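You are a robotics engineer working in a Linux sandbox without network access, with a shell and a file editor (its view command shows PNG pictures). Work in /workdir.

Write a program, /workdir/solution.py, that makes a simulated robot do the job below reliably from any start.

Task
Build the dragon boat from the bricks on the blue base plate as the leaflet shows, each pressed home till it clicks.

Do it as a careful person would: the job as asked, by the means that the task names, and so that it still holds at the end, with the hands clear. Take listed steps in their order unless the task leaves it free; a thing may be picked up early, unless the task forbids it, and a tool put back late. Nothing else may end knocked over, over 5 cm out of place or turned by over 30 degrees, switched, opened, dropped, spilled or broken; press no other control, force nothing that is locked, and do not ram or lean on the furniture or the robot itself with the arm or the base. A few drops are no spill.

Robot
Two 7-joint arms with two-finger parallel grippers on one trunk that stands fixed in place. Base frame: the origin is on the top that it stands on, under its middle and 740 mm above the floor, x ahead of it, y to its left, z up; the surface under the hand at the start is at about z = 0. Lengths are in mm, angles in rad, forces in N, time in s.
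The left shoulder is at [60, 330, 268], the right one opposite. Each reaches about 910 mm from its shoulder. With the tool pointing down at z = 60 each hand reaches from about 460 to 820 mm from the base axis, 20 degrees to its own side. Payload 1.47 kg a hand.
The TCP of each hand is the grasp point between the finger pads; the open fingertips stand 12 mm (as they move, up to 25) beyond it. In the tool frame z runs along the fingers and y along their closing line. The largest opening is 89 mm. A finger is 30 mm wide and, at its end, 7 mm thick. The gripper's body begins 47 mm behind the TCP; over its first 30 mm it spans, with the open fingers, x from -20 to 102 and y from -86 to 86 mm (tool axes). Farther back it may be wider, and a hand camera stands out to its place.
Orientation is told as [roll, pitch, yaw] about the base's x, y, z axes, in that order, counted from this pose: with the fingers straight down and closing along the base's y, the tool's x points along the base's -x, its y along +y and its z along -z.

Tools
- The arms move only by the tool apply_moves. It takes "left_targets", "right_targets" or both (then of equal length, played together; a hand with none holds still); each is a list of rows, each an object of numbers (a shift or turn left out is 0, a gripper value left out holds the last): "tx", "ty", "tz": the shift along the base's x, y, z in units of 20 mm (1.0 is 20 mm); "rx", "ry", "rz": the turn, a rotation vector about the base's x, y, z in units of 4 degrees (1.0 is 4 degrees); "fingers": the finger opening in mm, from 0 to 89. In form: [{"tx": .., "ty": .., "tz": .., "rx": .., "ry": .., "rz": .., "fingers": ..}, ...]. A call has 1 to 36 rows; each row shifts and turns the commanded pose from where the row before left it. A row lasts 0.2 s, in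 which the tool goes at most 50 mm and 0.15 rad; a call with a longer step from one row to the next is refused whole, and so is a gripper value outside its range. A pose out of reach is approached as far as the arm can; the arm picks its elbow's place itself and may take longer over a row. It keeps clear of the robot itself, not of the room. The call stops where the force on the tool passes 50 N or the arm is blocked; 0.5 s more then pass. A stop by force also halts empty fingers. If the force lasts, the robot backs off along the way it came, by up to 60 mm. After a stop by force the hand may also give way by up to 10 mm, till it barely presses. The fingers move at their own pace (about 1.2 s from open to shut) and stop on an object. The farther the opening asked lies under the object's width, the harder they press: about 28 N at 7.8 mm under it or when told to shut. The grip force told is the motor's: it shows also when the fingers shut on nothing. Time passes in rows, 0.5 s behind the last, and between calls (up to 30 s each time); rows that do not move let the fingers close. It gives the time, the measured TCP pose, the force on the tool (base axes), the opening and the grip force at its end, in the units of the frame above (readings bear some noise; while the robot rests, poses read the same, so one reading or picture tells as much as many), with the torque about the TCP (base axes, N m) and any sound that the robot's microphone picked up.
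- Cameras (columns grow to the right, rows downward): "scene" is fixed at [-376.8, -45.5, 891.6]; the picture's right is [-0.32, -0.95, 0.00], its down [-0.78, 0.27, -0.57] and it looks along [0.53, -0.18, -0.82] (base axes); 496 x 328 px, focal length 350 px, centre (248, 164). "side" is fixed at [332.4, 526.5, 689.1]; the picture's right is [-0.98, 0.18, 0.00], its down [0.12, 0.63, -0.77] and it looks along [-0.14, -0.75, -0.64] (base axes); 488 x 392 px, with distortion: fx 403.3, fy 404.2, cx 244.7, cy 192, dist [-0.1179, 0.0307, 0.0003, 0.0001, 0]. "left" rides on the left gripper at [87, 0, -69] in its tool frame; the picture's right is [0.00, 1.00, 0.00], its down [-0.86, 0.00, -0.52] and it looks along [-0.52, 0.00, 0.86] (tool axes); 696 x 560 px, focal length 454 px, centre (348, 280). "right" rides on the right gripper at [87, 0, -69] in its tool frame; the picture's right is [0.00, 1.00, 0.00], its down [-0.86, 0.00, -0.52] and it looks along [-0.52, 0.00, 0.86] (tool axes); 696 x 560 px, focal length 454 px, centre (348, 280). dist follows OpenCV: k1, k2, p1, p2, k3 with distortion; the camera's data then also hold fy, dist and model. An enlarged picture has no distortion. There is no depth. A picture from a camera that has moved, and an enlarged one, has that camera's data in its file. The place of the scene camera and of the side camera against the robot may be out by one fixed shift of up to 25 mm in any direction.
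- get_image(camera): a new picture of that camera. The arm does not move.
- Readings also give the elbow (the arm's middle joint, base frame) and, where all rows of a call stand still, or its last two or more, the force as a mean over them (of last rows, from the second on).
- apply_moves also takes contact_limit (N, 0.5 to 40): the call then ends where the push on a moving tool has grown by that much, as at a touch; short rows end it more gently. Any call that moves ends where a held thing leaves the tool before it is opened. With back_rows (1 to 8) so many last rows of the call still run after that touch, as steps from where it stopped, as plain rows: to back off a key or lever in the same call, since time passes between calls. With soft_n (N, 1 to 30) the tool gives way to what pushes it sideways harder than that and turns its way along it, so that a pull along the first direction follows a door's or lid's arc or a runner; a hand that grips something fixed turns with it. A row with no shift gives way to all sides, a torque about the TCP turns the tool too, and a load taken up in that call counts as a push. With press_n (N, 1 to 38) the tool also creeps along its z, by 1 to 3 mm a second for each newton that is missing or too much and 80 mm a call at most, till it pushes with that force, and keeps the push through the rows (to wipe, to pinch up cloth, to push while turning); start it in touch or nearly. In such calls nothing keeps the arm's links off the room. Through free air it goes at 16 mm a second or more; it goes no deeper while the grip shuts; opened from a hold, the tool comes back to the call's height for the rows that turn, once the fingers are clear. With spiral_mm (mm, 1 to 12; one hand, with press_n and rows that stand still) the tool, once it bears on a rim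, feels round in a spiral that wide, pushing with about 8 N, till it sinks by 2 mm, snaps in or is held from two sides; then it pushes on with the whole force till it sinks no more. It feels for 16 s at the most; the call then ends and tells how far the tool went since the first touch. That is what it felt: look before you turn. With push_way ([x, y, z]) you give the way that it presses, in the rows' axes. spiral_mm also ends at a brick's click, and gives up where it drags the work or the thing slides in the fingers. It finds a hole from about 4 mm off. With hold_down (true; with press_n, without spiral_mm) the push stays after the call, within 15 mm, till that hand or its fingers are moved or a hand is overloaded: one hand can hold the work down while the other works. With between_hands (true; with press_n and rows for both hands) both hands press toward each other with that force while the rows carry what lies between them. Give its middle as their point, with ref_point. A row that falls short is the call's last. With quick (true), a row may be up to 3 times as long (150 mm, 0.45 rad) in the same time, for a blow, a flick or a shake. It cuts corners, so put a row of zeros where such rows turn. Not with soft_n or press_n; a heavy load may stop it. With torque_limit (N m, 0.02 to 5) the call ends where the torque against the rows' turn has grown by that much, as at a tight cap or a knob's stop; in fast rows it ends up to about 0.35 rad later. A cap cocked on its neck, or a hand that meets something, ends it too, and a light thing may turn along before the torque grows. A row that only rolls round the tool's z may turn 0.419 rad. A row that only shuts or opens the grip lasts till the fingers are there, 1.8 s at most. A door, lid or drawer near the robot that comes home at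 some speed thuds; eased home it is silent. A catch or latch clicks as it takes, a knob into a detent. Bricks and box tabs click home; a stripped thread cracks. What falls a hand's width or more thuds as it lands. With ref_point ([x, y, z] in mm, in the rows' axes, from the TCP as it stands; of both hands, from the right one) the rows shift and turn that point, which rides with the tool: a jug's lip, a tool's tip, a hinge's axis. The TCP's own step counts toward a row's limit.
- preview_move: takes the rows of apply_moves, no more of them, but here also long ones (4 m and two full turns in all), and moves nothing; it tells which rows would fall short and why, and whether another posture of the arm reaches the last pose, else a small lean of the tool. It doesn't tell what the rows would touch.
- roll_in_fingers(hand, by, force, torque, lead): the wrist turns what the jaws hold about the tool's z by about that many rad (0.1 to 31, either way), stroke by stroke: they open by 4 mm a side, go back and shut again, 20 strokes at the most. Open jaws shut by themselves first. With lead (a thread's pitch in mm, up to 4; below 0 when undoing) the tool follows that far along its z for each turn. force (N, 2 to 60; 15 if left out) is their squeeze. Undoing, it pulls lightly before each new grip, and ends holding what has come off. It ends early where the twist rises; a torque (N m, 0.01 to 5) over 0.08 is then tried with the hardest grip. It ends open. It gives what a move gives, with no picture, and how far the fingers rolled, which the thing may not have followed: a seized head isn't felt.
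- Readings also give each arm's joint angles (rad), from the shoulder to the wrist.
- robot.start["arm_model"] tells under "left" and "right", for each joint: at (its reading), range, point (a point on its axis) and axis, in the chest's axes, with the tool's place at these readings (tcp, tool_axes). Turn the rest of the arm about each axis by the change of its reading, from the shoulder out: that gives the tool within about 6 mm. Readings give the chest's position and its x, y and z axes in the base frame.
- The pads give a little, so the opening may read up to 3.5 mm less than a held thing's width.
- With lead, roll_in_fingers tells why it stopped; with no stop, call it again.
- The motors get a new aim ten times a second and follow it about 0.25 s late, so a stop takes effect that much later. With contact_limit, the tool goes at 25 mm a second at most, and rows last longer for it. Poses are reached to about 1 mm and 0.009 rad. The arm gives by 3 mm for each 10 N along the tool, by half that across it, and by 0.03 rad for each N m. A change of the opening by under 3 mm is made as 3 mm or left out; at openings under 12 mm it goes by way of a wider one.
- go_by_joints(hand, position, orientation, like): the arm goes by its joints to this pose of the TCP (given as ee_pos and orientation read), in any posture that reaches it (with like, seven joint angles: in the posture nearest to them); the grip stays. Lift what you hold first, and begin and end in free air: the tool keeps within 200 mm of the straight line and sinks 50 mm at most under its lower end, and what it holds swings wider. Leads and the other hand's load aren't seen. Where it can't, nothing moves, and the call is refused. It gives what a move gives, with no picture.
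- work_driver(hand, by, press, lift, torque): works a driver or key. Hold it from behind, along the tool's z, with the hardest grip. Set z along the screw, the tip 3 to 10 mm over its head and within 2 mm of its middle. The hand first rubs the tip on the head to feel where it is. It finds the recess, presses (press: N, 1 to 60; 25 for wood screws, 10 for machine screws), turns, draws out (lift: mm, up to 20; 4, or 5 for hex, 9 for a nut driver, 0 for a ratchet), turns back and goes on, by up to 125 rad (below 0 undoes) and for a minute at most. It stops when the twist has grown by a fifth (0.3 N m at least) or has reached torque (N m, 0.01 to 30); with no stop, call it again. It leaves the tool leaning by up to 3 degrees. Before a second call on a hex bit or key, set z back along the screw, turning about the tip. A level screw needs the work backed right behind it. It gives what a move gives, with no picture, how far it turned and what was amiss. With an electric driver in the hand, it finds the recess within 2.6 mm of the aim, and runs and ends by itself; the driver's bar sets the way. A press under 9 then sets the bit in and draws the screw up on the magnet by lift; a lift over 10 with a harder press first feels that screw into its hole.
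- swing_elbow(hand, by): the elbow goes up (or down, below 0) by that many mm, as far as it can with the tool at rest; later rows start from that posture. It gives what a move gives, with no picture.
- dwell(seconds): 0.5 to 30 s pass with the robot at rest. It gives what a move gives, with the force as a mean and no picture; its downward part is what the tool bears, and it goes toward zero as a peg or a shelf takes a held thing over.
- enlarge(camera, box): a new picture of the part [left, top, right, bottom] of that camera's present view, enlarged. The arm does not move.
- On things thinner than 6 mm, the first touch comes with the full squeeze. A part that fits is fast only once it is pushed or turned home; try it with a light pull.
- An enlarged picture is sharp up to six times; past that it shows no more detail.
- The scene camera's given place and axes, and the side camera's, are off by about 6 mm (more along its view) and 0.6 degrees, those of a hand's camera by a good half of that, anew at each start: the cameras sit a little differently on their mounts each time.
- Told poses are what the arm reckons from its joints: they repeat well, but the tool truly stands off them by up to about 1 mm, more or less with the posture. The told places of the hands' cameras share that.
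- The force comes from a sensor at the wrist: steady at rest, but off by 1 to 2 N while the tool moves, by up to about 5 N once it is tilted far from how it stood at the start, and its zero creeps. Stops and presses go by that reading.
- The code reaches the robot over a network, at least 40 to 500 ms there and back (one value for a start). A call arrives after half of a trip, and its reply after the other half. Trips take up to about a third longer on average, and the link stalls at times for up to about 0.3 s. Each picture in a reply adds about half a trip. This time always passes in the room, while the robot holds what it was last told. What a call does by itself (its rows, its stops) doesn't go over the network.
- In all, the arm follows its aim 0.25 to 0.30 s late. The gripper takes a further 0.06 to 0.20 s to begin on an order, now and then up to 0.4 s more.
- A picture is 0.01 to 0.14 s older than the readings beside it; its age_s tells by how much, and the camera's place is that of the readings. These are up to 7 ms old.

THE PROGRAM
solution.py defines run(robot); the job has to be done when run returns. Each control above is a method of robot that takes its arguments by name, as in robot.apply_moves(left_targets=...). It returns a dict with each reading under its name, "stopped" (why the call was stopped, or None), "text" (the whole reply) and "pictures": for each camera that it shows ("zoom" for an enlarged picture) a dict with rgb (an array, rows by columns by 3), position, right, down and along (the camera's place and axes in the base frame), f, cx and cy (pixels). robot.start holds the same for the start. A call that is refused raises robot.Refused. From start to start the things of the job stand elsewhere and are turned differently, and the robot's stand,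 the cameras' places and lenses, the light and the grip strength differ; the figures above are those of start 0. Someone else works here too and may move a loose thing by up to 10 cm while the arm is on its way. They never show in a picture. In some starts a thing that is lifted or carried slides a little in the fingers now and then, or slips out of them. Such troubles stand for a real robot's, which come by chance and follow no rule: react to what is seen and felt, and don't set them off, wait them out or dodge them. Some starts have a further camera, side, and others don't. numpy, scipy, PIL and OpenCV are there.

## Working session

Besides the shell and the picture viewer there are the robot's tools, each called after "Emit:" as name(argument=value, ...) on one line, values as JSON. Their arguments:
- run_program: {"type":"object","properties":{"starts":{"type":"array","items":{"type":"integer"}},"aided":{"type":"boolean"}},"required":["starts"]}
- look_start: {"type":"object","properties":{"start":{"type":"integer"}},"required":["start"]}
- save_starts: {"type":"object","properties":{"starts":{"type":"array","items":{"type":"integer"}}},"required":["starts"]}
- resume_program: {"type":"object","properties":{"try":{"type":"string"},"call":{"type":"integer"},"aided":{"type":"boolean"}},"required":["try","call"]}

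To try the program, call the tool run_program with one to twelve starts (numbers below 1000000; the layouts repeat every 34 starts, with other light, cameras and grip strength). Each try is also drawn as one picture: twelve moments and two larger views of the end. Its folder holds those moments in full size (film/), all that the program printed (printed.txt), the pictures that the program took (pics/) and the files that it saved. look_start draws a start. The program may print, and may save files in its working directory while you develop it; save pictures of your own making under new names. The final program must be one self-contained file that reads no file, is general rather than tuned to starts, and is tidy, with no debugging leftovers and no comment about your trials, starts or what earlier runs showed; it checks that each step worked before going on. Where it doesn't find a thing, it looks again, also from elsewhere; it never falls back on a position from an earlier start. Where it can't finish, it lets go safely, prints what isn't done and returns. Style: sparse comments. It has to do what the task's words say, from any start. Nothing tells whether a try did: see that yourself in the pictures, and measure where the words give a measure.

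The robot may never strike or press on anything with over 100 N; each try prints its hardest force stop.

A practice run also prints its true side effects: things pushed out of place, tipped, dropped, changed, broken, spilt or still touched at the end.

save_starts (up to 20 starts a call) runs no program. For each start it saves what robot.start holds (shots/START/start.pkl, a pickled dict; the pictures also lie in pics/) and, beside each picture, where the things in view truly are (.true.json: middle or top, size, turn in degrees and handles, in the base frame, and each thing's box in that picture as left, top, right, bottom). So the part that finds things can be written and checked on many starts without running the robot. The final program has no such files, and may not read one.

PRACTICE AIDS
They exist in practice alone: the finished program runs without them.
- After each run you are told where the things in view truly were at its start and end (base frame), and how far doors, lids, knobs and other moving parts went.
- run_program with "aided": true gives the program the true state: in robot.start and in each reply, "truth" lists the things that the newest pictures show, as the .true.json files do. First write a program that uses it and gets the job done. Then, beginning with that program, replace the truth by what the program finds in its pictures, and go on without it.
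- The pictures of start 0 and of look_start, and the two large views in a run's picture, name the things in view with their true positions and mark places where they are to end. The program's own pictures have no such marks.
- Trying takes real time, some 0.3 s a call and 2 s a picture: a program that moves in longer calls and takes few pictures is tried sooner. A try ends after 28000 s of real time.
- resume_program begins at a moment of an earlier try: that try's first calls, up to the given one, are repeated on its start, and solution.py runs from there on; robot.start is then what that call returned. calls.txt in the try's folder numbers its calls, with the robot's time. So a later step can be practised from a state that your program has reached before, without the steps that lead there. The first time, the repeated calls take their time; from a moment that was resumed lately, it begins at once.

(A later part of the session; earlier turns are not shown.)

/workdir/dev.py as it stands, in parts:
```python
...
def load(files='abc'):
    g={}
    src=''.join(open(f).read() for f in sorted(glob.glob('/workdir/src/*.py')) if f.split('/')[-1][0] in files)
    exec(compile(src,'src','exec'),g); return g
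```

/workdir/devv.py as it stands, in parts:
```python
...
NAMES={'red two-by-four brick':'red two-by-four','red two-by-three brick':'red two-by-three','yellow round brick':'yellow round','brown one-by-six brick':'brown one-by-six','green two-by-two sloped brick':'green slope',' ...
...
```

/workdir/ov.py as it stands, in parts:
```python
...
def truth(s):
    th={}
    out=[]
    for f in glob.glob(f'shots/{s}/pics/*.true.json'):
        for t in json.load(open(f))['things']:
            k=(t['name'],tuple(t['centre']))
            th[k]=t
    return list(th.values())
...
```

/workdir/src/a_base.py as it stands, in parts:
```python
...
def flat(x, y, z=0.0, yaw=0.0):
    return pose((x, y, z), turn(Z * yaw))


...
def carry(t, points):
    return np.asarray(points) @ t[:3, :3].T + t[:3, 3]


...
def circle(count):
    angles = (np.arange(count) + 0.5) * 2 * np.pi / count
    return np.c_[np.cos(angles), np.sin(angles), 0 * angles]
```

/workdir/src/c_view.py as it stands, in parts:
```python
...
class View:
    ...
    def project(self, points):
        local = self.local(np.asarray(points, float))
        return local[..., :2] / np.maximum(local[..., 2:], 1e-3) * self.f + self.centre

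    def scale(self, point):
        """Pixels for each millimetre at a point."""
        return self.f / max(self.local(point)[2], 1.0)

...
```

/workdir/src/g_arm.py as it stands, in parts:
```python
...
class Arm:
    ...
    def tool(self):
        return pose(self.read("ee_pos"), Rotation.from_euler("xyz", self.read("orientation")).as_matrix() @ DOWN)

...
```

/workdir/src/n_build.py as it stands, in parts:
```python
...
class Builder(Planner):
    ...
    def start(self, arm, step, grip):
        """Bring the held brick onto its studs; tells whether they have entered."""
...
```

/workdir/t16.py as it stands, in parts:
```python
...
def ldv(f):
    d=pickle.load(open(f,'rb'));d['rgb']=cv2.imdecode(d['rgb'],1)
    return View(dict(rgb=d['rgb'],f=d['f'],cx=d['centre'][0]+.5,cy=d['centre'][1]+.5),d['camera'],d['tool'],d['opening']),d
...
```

```bash
cd /workdir && cat src/m_plan.py src/n_build.py dbg.py e7.py xr.py e9.py
```

```text
PICK_BACK, PLACE_BACK = 70.0, 75.0


def gape(grip):
    """The opening with which the fingers come down round a brick."""
    return grip.width + (4 if grip.by_stud else 15)


class Plan:
    def __init__(self, cost=np.inf, arm=None, brick=None, grip=None, at=None, posture=None):
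        self.cost, self.arm, self.brick, self.grip, self.at, self.posture = cost, arm, brick, grip, at, posture


def cheapest(plans):
    return min(plans, key=lambda plan: plan.cost, default=Plan())


class Planner(Searcher):
    """Chooses arms, grips and postures."""

    def weigh(self, arm, plans, blocks, back, opening):
        """Add to each plan the cost of getting the hand there; keep those that can be done."""
        for width in {opening(plan.grip) for plan in plans}:
            group = [plan for plan in plans if opening(plan.grip) == width]
            tools = np.array([plan.at @ plan.grip.tool for plan in group])
            for plan, cost, posture in zip(group, *arm.approaches(tools, blocks, width, back)):
                plan.cost, plan.posture = plan.cost + cost, posture
        return [plan for plan in plans if np.isfinite(plan.cost)]

    def placings(self, arm, step, grips, at=None):
        at = shifted(self.plate @ step.at if at is None else at, Z * 2)
        plans = [Plan(grip.cost, arm, None, grip, at) for grip in grips]
        return self.weigh(arm, plans, self.blocks(arm, level=step.at[2, 3]), PLACE_BACK, lambda grip: grip.width + 2)

    def pickings(self, arm, brick, offers, poses=None):
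        """Ways to take a brick by the grips of the offered plans."""
        plans = [Plan(offer.cost, arm, brick, offer.grip, at)
                 for at in poses or variants(brick.shape, brick.at) for offer in offers]
        return self.weigh(arm, plans, self.blocks(arm, skip=brick), PICK_BACK, gape)

    def choose_heading(self, steps):
        """The plate looks the same from both ends: let the boat head the way that is easier to build."""
        totals, plates = [], variants(PLATE, self.plate)
        for self.plate in plates:
            totals.append(0.0)
            for step in steps:
                offers = [offer for arm in self.arms for leans in LEANS[:3] for offer in self.placings(arm, step, step.grips(leans))]
                totals[-1] += min(cheapest(offers).cost, 100)
                self.built.append((step.shape, step.at))
            del self.built[1:]
        self.plate = plates[int(np.argmin(totals))]
        return totals

    def direct_plan(self, step, bricks):
        """The best way for one arm to take one of the bricks straight to its place."""
        best = Plan()
        for leans in LEANS[:4]:
            if best.cost < 6 * abs(leans[0]) + 2.5:
                break
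            for arm in self.arms:
                offers = sorted(self.placings(arm, step, step.grips(leans)), key=lambda plan: plan.cost)
                offers = [offer for offer in offers[:8] if offer.cost < best.cost]
                best = cheapest([best] + [plan for brick in bricks for plan in self.pickings(arm, brick, offers)])
        return best

    def free_spots(self, brick):
        """Places on the table with room round them."""
        spots = carry(self.leaflet, grid(span(480, 40), np.arange(-560, -170, 40.0), [0]))
        blocks = self.blocks(self.arms[0], skip=brick) + stand_blocks(self.arms[0].chain.shoulder)
        need = norm(brick.shape.half) + 32
        room = gaps(np.c_[spots + Z * 15, np.zeros(len(spots))][:, None], blocks, 150)
        return spots[room > need], room[room > need] - need

    def relay_plan(self, step, bricks):
        """The best way to move one of the bricks to where it can be taken to its place: a picking and a setting down."""
        offers = []
        for leans in LEANS[:4]:
            if cheapest(offers).cost > 6 * abs(leans[0]) + 1:
                offers += [offer for arm in self.arms for offer in self.placings(arm, step, step.grips(leans))]
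        if not offers:
            return Plan(), None
        placer = cheapest(offers).arm
        offers = sorted((offer for offer in offers if offer.arm is placer), key=lambda plan: plan.cost)[:2]
        takes = []
        for leans in LEANS:
            if cheapest(takes).cost > 6 * abs(leans[0]) + 1:
                loose = [Plan(grip.cost, grip=grip) for grip in body_grips(step.shape, 0 * Z, leans, 66, 4.0)]
                takes += [plan for arm in self.arms for brick in bricks for plan in self.pickings(arm, brick, loose)]
        for take in sorted(takes, key=lambda plan: plan.cost)[:4]:
            spots, room = self.free_spots(take.brick)
            reaches = [norm(spots[:, :2] - arm.chain.shoulder[:2]) for arm in (take.arm, placer)]
            awkward = sum(((reach - 430) / 200) ** 2 for reach in reaches) + np.exp(-room / 20)
            poses = [flat(*spot, yaw) for spot in spots[np.argsort(awkward)[:10]] for yaw in np.arange(12) * np.pi / 6]
            downs = self.pickings(take.arm, take.brick, [take], poses)
            for down in sorted(downs, key=lambda plan: plan.cost)[:12]:
                again = cheapest(self.pickings(placer, take.brick, offers, variants(step.shape, down.at)))
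                if again.cost < offers[0].cost + 2.5:
                    return Plan(down.cost + again.cost, take.arm, take.brick, take.grip, take.at, take.posture), down
        return Plan(), None


STARTED = 3.9


class Builder(Planner):
    """Takes the bricks and sets them in."""

    def take(self, plan):
        """Pick a brick up; tells whether it is in the fingers."""
        arm, brick, grip = plan.arm, plan.brick, plan.grip
        self.travel(arm, plan.posture)
        arm.grip(gape(grip))
        variant, before = inverse(brick.at) @ plan.at, brick.at
        if not self.check_brick(arm, brick):
            return False
        if len(brick.shape.cells) == 1:
            brick.at = flat(*brick.at[:3, 3], yaw_of(before))
        at = brick.at @ variant
        tool = at @ grip.tool
        arm.move(tool @ pose(-Z * PICK_BACK), tool @ pose(-Z * 32))
        if grip.by_stud:
            arm.move(shifted(tool, Z * 2.5), step=10, contact_limit=8)
            arm.grip(11.5)
            arm.move(shifted(tool, -Z * 3), step=0.7, contact_limit=3)
            note("stud touch", vec(inverse(tool) @ arm.tool), arm.read("ft_force"))
        elif not arm.move(tool, step=8, contact_limit=6):
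            arm.move(arm.aim @ pose(-Z * PICK_BACK))
            return False
        arm.grip(0)
        note("grip", arm.opening, arm.read("gripper_force"))
        if not -4 < arm.opening - grip.width < 1.5:
            arm.grip(gape(grip))
            arm.move(tool @ pose(-Z * PICK_BACK))
            return False
        held = inverse(arm.tool) @ at
        arm.load, arm.held = brick.shape, shifted(held, -Y * held[1, 3])
        arm.move(shifted(tool, Z * 6), shifted(tool, Z * 6) @ pose(-Z * PICK_BACK))
        self.loose.remove(brick)
        self.measure_load(arm, arm.look(self.load_points(arm)), grip)
        return True

    def load_points(self, arm):
        return carry(arm.tool @ arm.held, arm.load.middle + (arm.load.outline - arm.load.middle) * 1.2)

    def measure_load(self, arm, view, grip):
        slack = (5, 5, 5, 0.02, 0.02, 0.03) if len(arm.load.cells) > 1 else (2, 2, 0.1, 0.002, 0.002, 1e-4)
        at, agreement = settle(view, [(arm.load, HOME)], view.tool @ arm.held, radius=1.5, slack=slack)
        note("load", vec(inverse(view.tool @ arm.held) @ at), agreement, arm.opening)
        arm.held = inverse(view.tool) @ at
        return at

    def measure(self, arm, step, grip):
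        """Look closely at the held brick and its place; gives the brick's pose against its place."""
        seat = self.plate @ step.at
        view = arm.look(np.r_[self.load_points(arm), carry(seat, step.bearing + grid([-42, 42], [-42, 42], [0]))])
        at = self.measure_load(arm, view, grip)
        plate, agreement = settle(view, self.built, self.plate, [(arm.load, at)], near=(seat[:3, 3], 110))
        self.plate = plate
        error = inverse(plate @ step.at) @ at
        note("  error", vec(error), "bearing", carry(error, step.bearing) - step.bearing, agreement)
        keep(view, arm, self, step)
        return error

    def over(self, arm, step, offset):
        """The tool's pose with the held brick at an offset from its place."""
        return self.plate @ step.at @ pose(offset) @ inverse(arm.held)

    def align(self, arm, step, offset):
        """The arm takes steps of a millimetre: go to the nearest, and lean a little for the rest."""
        goal = self.plate @ step.at @ pose(offset)
        wanted = goal @ inverse(arm.held)
        arm.move(wanted, step=8)
        place, lean = arm.tool[:3, 3], np.zeros(3)
        misses = []
        for _ in range(4):
            miss = (carry(goal, step.bearing) - carry(arm.tool @ arm.held, step.bearing)) * [1, 1, 0]
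            misses.append(round(float(norm(miss)), 2))
            if norm(miss) < 0.2 or len(misses) == 4:
                break
            lean += 0.8 * np.cross(miss, Z) / (place[2] - goal[2, 3])
            lean *= min(1, 0.024 / norm(lean))
            arm.move(pose(place, turn(lean) @ wanted[:3, :3]))
        arm.move(pose(place, arm.aim[:3, :3]))
        note("align", misses, miss @ goal[:3, :3])

    def lower(self, arm, by):
        """Go down a little; gives the force that this met."""
        before = arm.read("ft_force")[2]
        arm.shift(-Z * by, step=1.5)
        return arm.read("ft_force")[2] - before

    def start(self, arm, step, grip):
        """Bring the held brick onto its studs; tells whether they have entered."""
        self.measure(arm, step, grip)
        arm.clicked, inside, drift = False, not step.crowded, np.zeros(3)
        for attempt in range(12):
            if not inside:
                self.align(arm, step, step.away * 1.2 + Z * 20.7)
                force = self.lower(arm, 3.6)
                note("enter", force)
                inside = force < 2
                if not inside:
                    self.measure(arm, step, grip)
                    arm.shift(Z * 3.6)
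                    continue
            if attempt == 0 or arm.tool[2, 3] > self.over(arm, step, Z * 10)[2, 3]:
                arm.move(self.over(arm, step, step.away * 0.9 + Z * 6.5), step=4)
                self.measure(arm, step, grip)
            self.align(arm, step, step.away * 0.1 - drift + Z * 5.5)
            if step.crowded and norm(self.measure(arm, step, grip)[:2, 3]) > 0.45:
                self.align(arm, step, step.away * 0.1 - drift + Z * 5.5)
            hover = arm.tool @ arm.held
            force = self.lower(arm, 3.4)
            moved = inverse(hover) @ arm.tool @ arm.held
            drift = (0.7 * (carry(moved, step.bearing) - step.bearing)).clip(-0.5, 0.5) * [1, 1, 0]
            note("touch", force, arm.clicked, "drift", drift / 0.7)
            error = self.measure(arm, step, grip)
            if carry(error, step.support)[:, 2].min() < STARTED or arm.clicked:
                note("STARTED at", attempt)
                return True
            arm.shift(Z * 3.4)
        return False

    def place(self, arm, step, grip):
        plan = cheapest(self.placings(arm, step, [grip]))
        self.travel(arm, plan.posture)
        self.check_model(arm)
        arm.move(self.over(arm, step, Z * 27))
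        started = self.start(arm, step, grip)
        lever = norm(carry(arm.held, step.bearing)[:2])
        if started and lever < 20:
            for force in (12, 18, 24):
                arm.press(force)
                note("press", force, arm.read("ft_force"), arm.clicked, vec(inverse(self.over(arm, step, 0 * Z)) @ arm.tool))
                if arm.clicked:
                    break
        elif started:
            arm.shift(-Z * 1.2)
            note("more", arm.read("ft_force"))
        self.measure(arm, step, grip)
        arm.grip(grip.width + 6)
        arm.load = None
        arm.move(arm.aim @ pose(-Z * 30))
        if not arm.clicked:
            self.press_home(step)
        else:
            arm.move(arm.aim @ pose(-Z * 40))
        self.built.append((step.shape, step.at))

    def press_home(self, step):
        for leans in LEANS[:3]:
            plan = cheapest(plan for arm in self.arms for plan in self.placings(arm, step, step.presses(leans)))
            if plan.arm:
                break
        arm = plan.arm
        self.built.append((step.shape, shifted(step.at, Z * 3.5)))
        self.travel(arm, plan.posture)
        arm.grip(0)
        self.check_model(arm)
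        self.built.pop()
        tool = self.plate @ step.at @ plan.grip.tool
        arm.move(tool @ pose(-Z * PLACE_BACK), tool @ pose(-Z * 15), shifted(tool, Z * 6))
        for force in (12, 20, 28, 38):
            arm.press(force)
            note("finger press", force, arm.read("ft_force"), arm.clicked, vec(inverse(tool) @ arm.tool))
            if arm.clicked:
                break
        arm.move(tool @ pose(-Z * PLACE_BACK))

    def set_down(self, arm, down):
        self.travel(arm, down.posture)
        tool = down.at @ inverse(arm.held)
        arm.move(tool @ pose(-Z * 20), shifted(tool, Z * 4))
        arm.move(shifted(tool, -Z * 3), step=1, contact_limit=3)
        at = arm.tool @ arm.held
        arm.grip(gape(down.grip))
        arm.load = None
        arm.move(arm.aim @ pose(-Z * PICK_BACK))
        self.loose.append(Brick(down.brick.name, flat(*at[:2, 3], 0, yaw_of(at))))

    def do_step(self, step):
        for _ in range(4):
            bricks = [brick for brick in self.loose if brick.name == step.name]
            plan = self.direct_plan(step, bricks)
            if plan.cost > 8:
                relay, down = self.relay_plan(step, bricks)
                if relay.cost + 2 < plan.cost:
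                    note("RELAY", relay.arm.side, relay.grip.lean)
                    if self.take(relay):
                        self.set_down(relay.arm, down)
                    continue
            note("STEP", step.name, plan.arm.side, plan.cost, "lean", plan.grip.lean, vec(plan.grip.tool), plan.grip.by_stud)
            if self.take(plan):
                return self.place(plan.arm, step, plan.grip)


np.set_printoptions(precision=2, suppress=True, linewidth=200)
LOG = open("log.txt", "w")
KEPT = [0]


def vec(t):
    return np.r_[t[:3, 3], np.degrees(turn_of(t))]


def note(*things):
    print(*[f"{t:.2f}" if isinstance(t, (float, np.floating)) else t for t in things], file=LOG, flush=True)


def keep(v, arm, job, step=None):
    import pickle
    KEPT[0] += 1
    pickle.dump(dict(rgb=cv2.imencode(".png", v.rgb)[1], f=v.f, centre=v.centre, camera=v.camera, tool=v.tool, opening=v.opening,
                     P=job.plate, held=arm.held, n=len(job.built) - 1), open(f"v{KEPT[0]:03d}.pkl", "wb"))
    note("   kept", KEPT[0])
NAMES={'red two-by-four brick':'red two-by-four','red two-by-three brick':'red two-by-three','yellow round brick':'yellow round','brown one-by-six brick':'brown one-by-six','green two-by-two sloped brick':'green slope','green two-by-two brick':'green two-by-two','green two-by-three brick':'green two-by-three','orange two-by-two sloped brick':'orange slope','white round brick':'white round'}
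class Aided(Builder):
    def truth(self,arm,name,at):
        T=[t for t in arm.readings.get('truth',[]) if NAMES.get(t['name'],t['name'])==name and t['centre'][2]<14]
        if not T: return None
        t=min(T,key=lambda t:norm(t['centre'][:2]-at[:2,3]));return flat(*t['centre'][:2],0,np.radians(t['yaw']))
    def check_brick(self,arm,brick):
        arm.look();t=self.truth(arm,brick.name,brick.at)
        if t is None: arm.call('get_image',camera='scene');t=self.truth(arm,brick.name,brick.at)
        if norm(t[:2,3]-brick.at[:2,3])>5: note('MOVED',t[:2,3]-brick.at[:2,3]);brick.at=t;return False
        return super().check_brick(arm,brick)
def run(robot):
    J=Aided(robot)
    for t in robot.start['truth']:
        at=flat(*t['centre'][:2],0,np.radians(t['yaw']))
        if 'plate' in t['name']: J.plate=at
        elif 'leaflet' in t['name']: J.leaflet=at
        elif t['name'] in NAMES and not any(norm(b.at[:3,3]-at[:3,3])<5 for b in J.loose): J.loose.append(Brick(NAMES[t['name']],at))
    steps=model_steps();note(J.choose_heading(steps))
    for a in J.arms: a.shift(Z*80)
    for a in J.arms: J.rest(a);note('cal',a.calibrate(),vec(inverse(a.told_mount)@a.mount))
    for step in steps: J.do_step(step)
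    for a in J.arms: J.rest(a)
import pickle
def revive(robot,start,vfile,side):
    now=robot.start;st=pickle.load(open(f'/workdir/shots/{start}/start.pkl','rb'))
    class W:
        def __getattr__(s,k): return getattr(robot,k)
    w=W();w.start=st;J=Builder(w)
    J.arms[0].readings.update({k:v for k,v in now.items() if k!='pictures'})
    d=pickle.load(open(vfile,'rb'));a=J.arms[side]
    a.mount=inverse(d['tool'])@d['camera'];a.held=d['held'];J.plate=d['P'];steps=model_steps()
    J.built+=[(s.shape,s.at) for s in steps[:d['n']]];step=steps[d['n']];a.load=step.shape
    for b in J.arms: b.aim=b.tool
    return J,a,step
def spy(J,arm,target,eyes):
    tools=[]
    for eye in eyes:
        along=unit(target-np.array(eye,float));right=unit(np.cross(along,Z))
        tools.append(pose(eye,np.c_[right,np.cross(along,right),along])@inverse(arm.mount))
    o=J.other(arm);B=J.fixtures(arm)+o.blocks(o.joints)
    q,ok=arm.chain.reach(np.array(tools),(0,-.6,.6,1.2,-1.2));q=q[ok];q=q[arm.clearance(q,B+[TABLE],89)>25]
    arm.travel(q[0],B)
SN=[0]
def snap(arm,target,r,tag=''):
    v=arm.look(target+grid([-r,r],[-r,r],[-r*.6,r*.6]));SN[0]+=1;im=v.rgb[...,::-1].copy();cv2.putText(im,tag,(10,40),0,1.2,(255,255,255),2);cv2.imwrite(f's{SN[0]:02d}.png',im)
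def seesaw(rise,reach,a,flip):
    """tool pose in slope frame; A contact at x=a on lower studs; B is rise higher, D apart"""
    th=np.arcsin(rise/reach);opening=reach-9.2
    y=np.array([np.cos(th),0,-np.sin(th)]);z=np.array([-np.sin(th),0,-np.cos(th)])
    p=np.array([a,0,STUD_TALL])-y*(opening/2+6.7)-z*tip_reach(opening)
    s=1-2*flip
    return pose(p,np.c_[np.cross(y*s,z),y*s,z]),opening
def heard(r): return [l for l in r['text'].split('\n') if l.startswith('heard')]
def rows(n,shift=(0,0,0),spin=(0,0,0)):
    v=np.r_[np.array(shift)/20,np.degrees(spin)/4]/n
    return [dict(zip(("tx","ty","tz","rx","ry","rz"),v.tolist())) for _ in range(n)]
def pinch(lean,side,flip,x=-4,deep=5):
    z=np.array([0,-side*np.sin(lean),-np.cos(lean)]);c=np.array([0,-side*np.cos(lean),np.sin(lean)])
    low=np.array([x,side*15.9,-TALL]);width=max(31.8*np.cos(lean)+2*TALL*np.sin(lean),28.55*np.cos(lean)+42.6*np.sin(lean))
    y=c*(1-2*flip)
    return pose(low+c*(width/2+1)+z*(deep-tip_reach(width)),np.c_[np.cross(y,z),y,z]),width
def run(robot):
    J,R,step=revive(robot,1,'/workdir/runs/019_start1/v041.pkl',1);L=J.arms[0]
    S=J.plate@step.at;T=carry(S,[8,0,0]);A=S[:3,:3]
    spy(J,L,T,[(x,y,z) for z in (130,180,240) for x in (60,100,20,140) for y in (130,160,190)])
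    R.grip(38);R.load=None;R.move(R.aim@pose(-Z*70))
    B=J.fixtures(R)+L.blocks(L.joints)
    opts=[pinch(LEAN,s,f) for s in (1,-1) for f in (0,1)];w=opts[0][1]
    c,q=R.approaches(np.array([S@o[0] for o in opts]),B,w+14,50);note(c,w);k=c.argmin();R.travel(q[k],B);R.grip(w+14)
    t=S@opts[k][0]
    def do(tag,rw,**k):
        r=R.play(rw,**k);note(tag,R.read('ft_force')@A,R.read('ft_torque')@A,heard(r),r['stopped'],(R.tool[:3,3]-t[:3,3])@A,R.opening,R.read('gripper_force'));snap(L,T,45,tag)
    R.move(t@pose(-Z*50),t);do('at',[{}])
    side=(1,1,-1,-1)[k];ref=(carry(S,[-4,side*15.9,-TALL])-t[:3,3]).tolist()
    do('light',[{'fingers':w-4},{},{},{}])
    do('lift',rows(2,[0,0,1.2])+[{}]*2)
    do('roll',rows(2,[0,0,0],A@[side*0.028,0,0])+[{}]*2,ref_point=ref)
    for o in (w-7,w-10,w-13,0):
        do(f'{o:.0f}',[{'fingers':o},{},{}])
        if R.clicked: break
    do('open',[{'fingers':w+14},{}])
    R.move(t@pose(-Z*60));do('up',[{}])
    note([t for t in R.call('get_image',camera='left')['truth'] if 'two-by-three' in t['name'] and 'red' in t['name']])
LEAN=0.62
```

```bash
cd /workdir && cat dev.py devv.py ov.py sheet.py t14.py t16.py && ls runs | tail -8 && python sheet.py 4 700 'start0/pics/000_*.png'
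```

```text
import glob,pickle
def load(files='abc'):
    g={}
    src=''.join(open(f).read() for f in sorted(glob.glob('/workdir/src/*.py')) if f.split('/')[-1][0] in files)
    exec(compile(src,'src','exec'),g); return g
import dev,pickle,time,sys
globals().update(dev.load('abcdefghijklmnop'))
np.set_printoptions(precision=2,suppress=True,linewidth=200)
MOUNT0=pose([87,0,-69],np.array([[0,1,0],[-0.8556,0,-0.5176],[-0.5176,0,0.8556]]).T)
def camof(p):
    return pose(p['position'],Rotation.from_matrix(np.c_[p['right'],p['down'],p['along']]).as_matrix())
def toolof(last,h): return pose(last[h+'_ee_pos'],Rotation.from_euler('xyz',last[h+'_orientation']).as_matrix()@DOWN)
def mk(d):
    return View(d['pic'],camof(d['pic']),toolof(d['last'],d['hand']),d['last'][d['hand']+'_opening'])
NAMES={'red two-by-four brick':'red two-by-four','red two-by-three brick':'red two-by-three','yellow round brick':'yellow round','brown one-by-six brick':'brown one-by-six','green two-by-two sloped brick':'green slope','green two-by-two brick':'green two-by-two','green two-by-three brick':'green two-by-three','orange two-by-two sloped brick':'orange slope','white round brick':'white round'}
def draw(v,sets,box=None,k=3):
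    im=cv2.resize(v.rgb[...,::-1],None,fx=k,fy=k,interpolation=cv2.INTER_CUBIC)
    for e,c in zip(sets,[(0,255,0),(0,255,255),(255,0,255),(255,255,0)]*5):
        for u in (v.project(e[:,0] if e.ndim==3 else e)+.5)*k-.5:
            if abs(u).max()<1e4: cv2.circle(im,(int(round(u[0]*16)),int(round(u[1]*16))),16,c,-1,cv2.LINE_AA,4)
    if box: im=im[box[1]*k:box[3]*k,box[0]*k:box[2]*k]
    return im
def ld(f):
    d=pickle.load(open(f,'rb'))
    return View(dict(rgb=d['rgb'],f=d['f'],cx=d['centre'][0]+.5,cy=d['centre'][1]+.5),d['camera'],d['tool'],d['opening']),d
import pickle,json,glob,os,numpy as np,cv2
def truth(s):
    th={}
    out=[]
    for f in glob.glob(f'shots/{s}/pics/*.true.json'):
        for t in json.load(open(f))['things']:
            k=(t['name'],tuple(t['centre']))
            th[k]=t
    return list(th.values())
if __name__=='__main__':
  for s in range(40):
    if not os.path.exists(f'shots/{s}/start.pkl'): continue
    st=pickle.load(open(f'shots/{s}/start.pkl','rb'))
    T=truth(s)
    p=[t for t in T if 'plate' in t['name']]
    l=[t for t in T if 'leaflet' in t['name']]
    b=[t for t in T if 'brick' in t['name']]
    o=[t['name'] for t in T if t not in p+l+b]
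    c=np.array([t['centre'] for t in b])
    print(s,list(st['pictures']),'plate',[(t['centre'],t['yaw'],t['size']) for t in p],'leaf',[(t['centre'],t['yaw'],t['size']) for t in l],len(b),c.min(0),c.max(0),o)
    print('    ',st['left_ee_pos'],st['right_ee_pos'],st['chest position'],st['pictures']['scene']['position'],st['pictures']['scene']['rgb'].shape,st['pictures']['left']['rgb'].shape,st['pictures']['left']['f'], st['arm_model']['left']['point'][0])
import cv2,numpy as np,sys,glob
fs=sorted(sum([glob.glob(a) for a in sys.argv[3:]],[]));n=int(sys.argv[1]);w=int(sys.argv[2])
ims=[cv2.imread(f) for f in fs];h=int(w*ims[0].shape[0]/ims[0].shape[1]);ims=[cv2.resize(i,(w,h),interpolation=cv2.INTER_AREA) for i in ims]
while len(ims)%n: ims.append(0*ims[0])
cv2.imwrite('o.png',np.vstack([np.hstack(ims[i:i+n]) for i in range(0,len(ims),n)]))
from devv import *
import ov
class FakeRobot:
    def __init__(s,st): s.start=st
def from_truth(J,T):
    for t in T:
        at=flat(*t['centre'][:2],0,np.radians(t['yaw']))
        if 'plate' in t['name']: J.plate=at
        elif 'leaflet' in t['name']: J.leaflet=at
        elif t['name'] in NAMES and not any(norm(b.at[:3,3]-at[:3,3])<5 for b in J.loose): J.loose.append(Brick(NAMES[t['name']],at))
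def setq(a,q): a.readings[a.side+'_joint angles']=q
def go(J,a,q):
    o=J.other(a);txt=''
    if np.abs(o.joints-o.rest).max()>.1:
        if o.route(o.rest,J.blocks(o)+a.blocks(a.joints)) is None: txt+='!r'
        setq(o,o.rest)
    r=a.route(q,J.blocks(a));txt+='!' if r is None else '^'*(len(r)-1)
    setq(a,q);return txt
if __name__=='__main__':
  for s in map(int,sys.argv[1:]):
    if s==25: continue
    st=pickle.load(open(f'shots/{s}/start.pkl','rb'));J=Planner(FakeRobot(st));from_truth(J,ov.truth(s));t0=time.time();out=[]
    for a in J.arms: setq(a,a.rest)
    if hasattr(J,'choose_heading'): out.append(str(np.round(J.choose_heading(model_steps()))))
    for step in model_steps():
        bricks=[b for b in J.loose if b.name==step.name]
        if not bricks: out.append('none');J.built.append((step.shape,step.at));continue
        p=J.direct_plan(step,bricks);txt=''
        if p.cost>8:
            r,down=J.relay_plan(step,bricks);txt=f'({p.cost:.0f})'
            if r.cost+2<p.cost: txt+=go(J,r.arm,r.posture)+go(J,r.arm,down.posture);r.brick.at=down.at;txt+=f'{r.arm.side[0]}{r.grip.lean or ""}>';p=J.direct_plan(step,bricks)
        if p.arm: txt+=go(J,p.arm,p.posture)+go(J,p.arm,cheapest(J.placings(p.arm,step,[p.grip])).posture)
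        out.append(txt+(f'{p.arm.side[0].upper()}{p.cost:.0f}'+(f'/{p.grip.lean}' if p.grip.lean else '')+'s'*p.grip.by_stud if p.arm else 'FAIL'))
        J.loose.remove(p.brick or bricks[0]);J.built.append((step.shape,step.at))
    print(s,' '.join(out),f'{time.time()-t0:.0f}s',flush=True)
from devv import *
import glob
def ldv(f):
    d=pickle.load(open(f,'rb'));d['rgb']=cv2.imdecode(d['rgb'],1)
    return View(dict(rgb=d['rgb'],f=d['f'],cx=d['centre'][0]+.5,cy=d['centre'][1]+.5),d['camera'],d['tool'],d['opening']),d
def show(f):
    v,d=ldv(f);steps=model_steps();built=[(PLATE,HOME)]+[(s.shape,s.at) for s in steps[:d['n']]];sh=steps[d['n']].shape;at=v.tool@d['held']
    return draw(v,[visible_edges(v,[(sh,HOME)],at),visible_edges(v,built,d['P'],[(sh,at)])],k=1)
if __name__=='__main__':
    ims=[cv2.resize(show(f),(int(sys.argv[2]),int(int(sys.argv[2])*.8))) for f in sys.argv[3:]];n=int(sys.argv[1])
    while len(ims)%n: ims.append(0*ims[0])
    cv2.imwrite('o.png',np.vstack([np.hstack(ims[i:i+n]) for i in range(0,len(ims),n)]))
019_start1
019_start5
020_start1
021_start1
022_start1
023_start1
024_start1
025_start1
```

View /workdir/o.png

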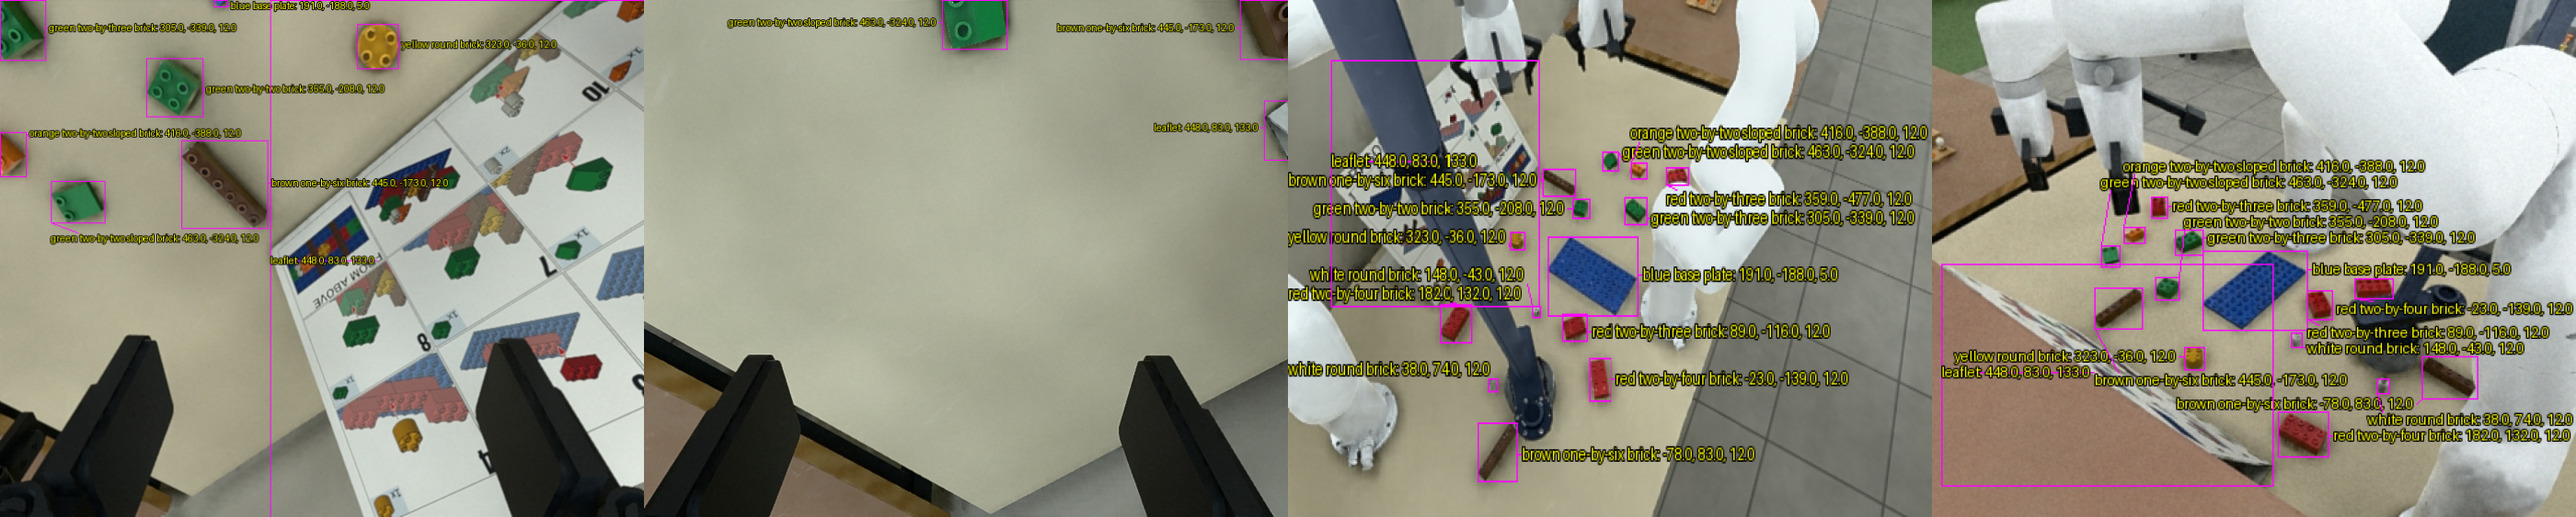

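```bash
cd /workdir && grep -n -A40 "STEP white" runs/019_start5/log.txt | cut -c1-150 | head -90; ls runs/019_start5 | head -8; head -5 runs/019_start5/calls.txt | cut -c1-200
```

```text
274:STEP white round right 3.19 lean 0 [  9.5   -0.    31.99 180.    -0.     0.  ] False
275-brick [  1.21   1.    -0.37   0.13   0.02 -15.19] 0.86
276-grip 15.60 21.2
277-load [ 0.32  0.02 -0.09 -0.14  0.16  0.  ] 0.64 15.60
278-model [ 0.26 -0.41 -0.07  0.02 -0.02 -0.05] 0.84
279-load [-0.93  0.01 -0.9  -0.   -0.09 -0.  ] 0.73 15.60
280-  error [-0.8  -0.43 26.28 -0.12 -0.4  -0.09] bearing [-0.8  -0.43 26.28] 0.81
281-   kept 50
282-align [0.2, 0.29, 0.13] [ 0.11 -0.07  0.  ]
283-enter -0.10
284-load [-1.26 -0.01 -0.99 -0.    0.02  0.  ] 0.56 15.60
285-  error [ 0.02  0.14  5.23 -0.06 -0.14 -0.13] bearing [0.02 0.14 5.23] 0.77
286-   kept 51
287-align [0.33, 0.1] [-0.   0.1  0. ]
288-load [ 0.02  0.03  0.02 -0.    0.01 -0.  ] 0.52 15.60
289-  error [ 0.2   0.35  5.32  0.4  -0.24 -0.11] bearing [0.2  0.35 5.32] 0.76
290-   kept 52
291-touch 0.70 False drift [ 0.69 -0.02 -0.  ]
292-load [ 1.39 -0.01  1.09 -0.01 -0.05 -0.  ] 0.73 15.60
293-  error [ 1.87  0.22  3.29  0.37 -0.29 -0.12] bearing [1.87 0.22 3.29] 0.75
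294-   kept 53
295-STARTED at 0
296-press 12 [-0.8  1.4 10.6] False [ 4.02  0.47 -2.8   0.26  0.56  0.02]
297-press 18 [-1.5  1.4 17.1] False [ 6.34  0.46 -2.08  0.2   0.73  0.07]
298-press 24 [-1.9  3.5 21.7] False [ 9.22  0.35  2.63  0.03  1.14 -0.04]
299-load [-1.44  0.08 -1.99  0.01  0.01  0.  ] 0.33 15.60
300-  error [ 9.67  0.3  -4.92 -0.16 -0.91  0.2 ] bearing [ 9.67  0.3  -4.92] 0.61
301-   kept 54
302-model [-2.53 -0.01  1.11 -0.22  0.62  0.25] 0.68
303-finger press 12 [-1.1 -0.2 11.3] False [ 0.46 -2.74  5.2   0.57  0.    0.2 ]
304-finger press 20 [-2.5  3.1 20.3] False [ 0.46 -6.67  6.    1.2   0.06 -0.02]
305-finger press 28 [-3.   5.5 28. ] False [  0.64 -10.73   6.8    1.49   0.4   -0.32]
306-finger press 38 [-3.2  8.6 38.3] False [  0.64 -15.36   8.1    2.12   0.62  -0.44]
307:STEP white round left 5.95 lean 0 [   7.78    7.78   44.03   68.88 -166.3    -0.  ] True
308-brick [-1.03 -0.85  0.07 -0.1   0.22 -4.04] 0.92
309-stud touch [ 0.19 -0.13 -0.2   0.29 -0.17 -0.08] [ 0.5 -0.2  0. ]
310-grip 9.30 20.7
311-load [ 1.01  0.81  2.   -0.02  0.01 -0.  ] 0.15 9.30
312-model [-4.6   1.35  0.46 -0.1   0.27  0.29] 0.82
313-load [-2.19 -2.1   0.   -0.04  0.03  0.  ] 0.48 9.30
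314-  error [-2.63 -2.06 27.09 -0.06 -0.42 -0.08] bearing [-2.63 -2.06 27.09] 0.60
315-   kept 55
316-align [0.63, 0.23, 0.06] [-0.03 -0.05 -0.  ]
317-enter 0.30
318-load [-1.43 -0.95 -2.   -0.01 -0.01 -0.  ] 0.22 9.30
319-  error [ 0.47  0.88  4.56  0.04 -0.14 -0.07] bearing [0.47 0.88 4.56] 0.57
320-   kept 56
321-align [0.3, 0.23, 0.4, 0.14] [ 0.05 -0.13  0.  ]
322-load [ 2.07  1.67 -2.   -0.   -0.   -0.  ] 0.27 9.30
323-  error [ 2.49  2.35  4.71  0.01 -0.13 -0.09] bearing [2.49 2.35 4.71] 0.55
324-   kept 57
325-align [0.08] [-0.02 -0.07 -0.  ]
326-touch 0.00 False drift [-0.17 -0.12 -0.  ]
327-load [ 1.26  1.19 -1.99 -0.01 -0.01  0.  ] 0.31 9.30
328-  error [ 2.16  1.99  0.91  0.02 -0.12 -0.08] bearing [2.16 1.99 0.91] 0.56
329-   kept 58
330-STARTED at 0
331-press 12 [-2.6  2.4 13.7] True [-0.07 -0.54  4.57 -0.14  0.46  0.12]
332-load [ 1.99  1.68 -2.   -0.01 -0.01 -0.  ] 0.38 9.30
333-  error [ 3.21  2.57 -6.59 -0.64  0.39 -0.03] bearing [ 3.21  2.57 -6.59] 0.57
334-   kept 59
calls.txt
film
film.png
log.txt
pics
printed.txt
solution.py
v001.pkl
1 6.0 s apply_moves
2 7.4 s apply_moves
3 9.7 s go_by_joints
4 11.9 s go_by_joints
5 13.7 s apply_moves
```

```bash
cd /workdir && cat > t17.py <<'E'
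from t16 import *
ims=[]
for f in sys.argv[1:]:
    v,d=ldv(f);at=v.tool@d['held'];c=v.project(at[:3,3]+Z*12);s=v.scale(at[:3,3])*24
    M=np.array([[200/s,0,200-c[0]*200/s],[0,200/s,200-c[1]*200/s]]);ims.append(cv2.warpAffine(v.rgb[...,::-1],M,(400,400),flags=cv2.INTER_CUBIC))
cv2.imwrite('o.png',np.hstack(ims))
E
python t17.py runs/019_start5/v05[0156].pkl
```

```text
(no output)
```

View /workdir/o.png

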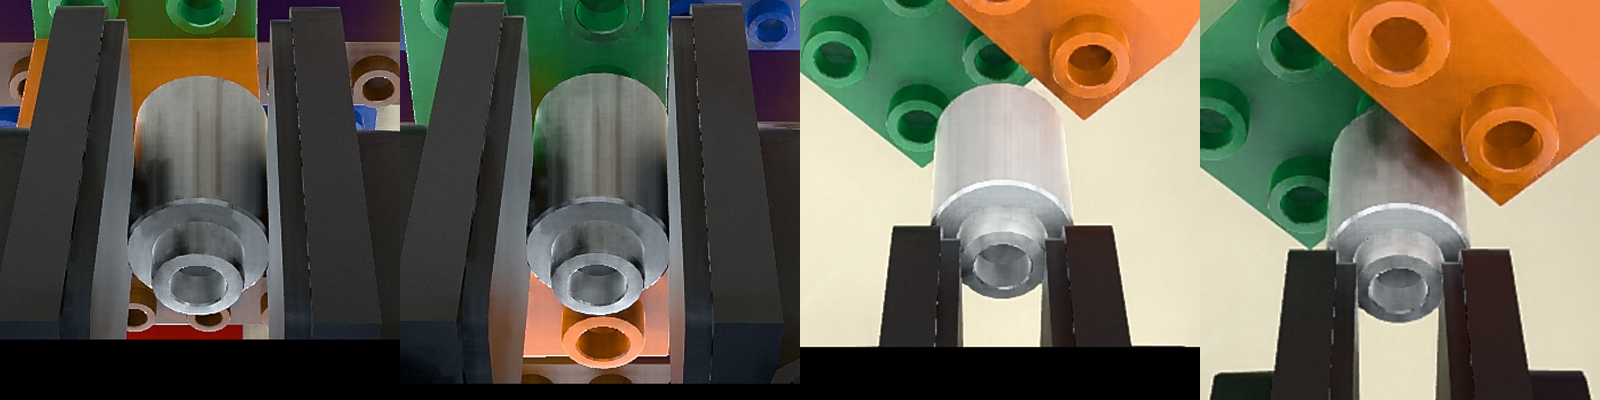

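```bash
cd /workdir && cat > t18.py <<'E'
from devv import *
import ov
im=np.full((750,650,3),255,np.uint8)
P=lambda p:(int(150+p[0]/2),int(375-p[1]/2))
for s in range(34):
    if s==25: continue
    for t in ov.truth(s):
        if t['name'] in NAMES: cv2.circle(im,P(t['centre']),2,(0,0,200),-1)
        elif 'plate' in t['name']: cv2.circle(im,P(t['centre']),4,(200,0,0),-1)
        elif 'leaflet' in t['name']:
            L=flat(*t['centre'][:2],0,np.radians(t['yaw']));a,b=carry(L,[(-210,-96,0),(210,-96,0)]);cv2.line(im,P(a),P(b),(0,150,0),1)
for y in (330,-330,0): cv2.circle(im,P((60 if y else 0,y)),26,(0,0,0),1)
for k in range(-200,1000,200): cv2.putText(im,str(k),(P((k,0))[0],745),0,.4,(0,0,0))
for k in range(-600,700,200): cv2.putText(im,str(k),(0,P((0,k))[1]),0,.4,(0,0,0))
ims=[cv2.resize(pickle.load(open(f'shots/{s}/start.pkl','rb'))['pictures']['left']['rgb'][...,::-1],(186,150),interpolation=cv2.INTER_AREA) for s in list(range(25))+list(range(26,31))]
cv2.imwrite('o.png',np.hstack([im,np.vstack([np.hstack(ims[i:i+6]) for i in range(0,30,6)])]))
E
python t18.py
```

```text
(no output)
```

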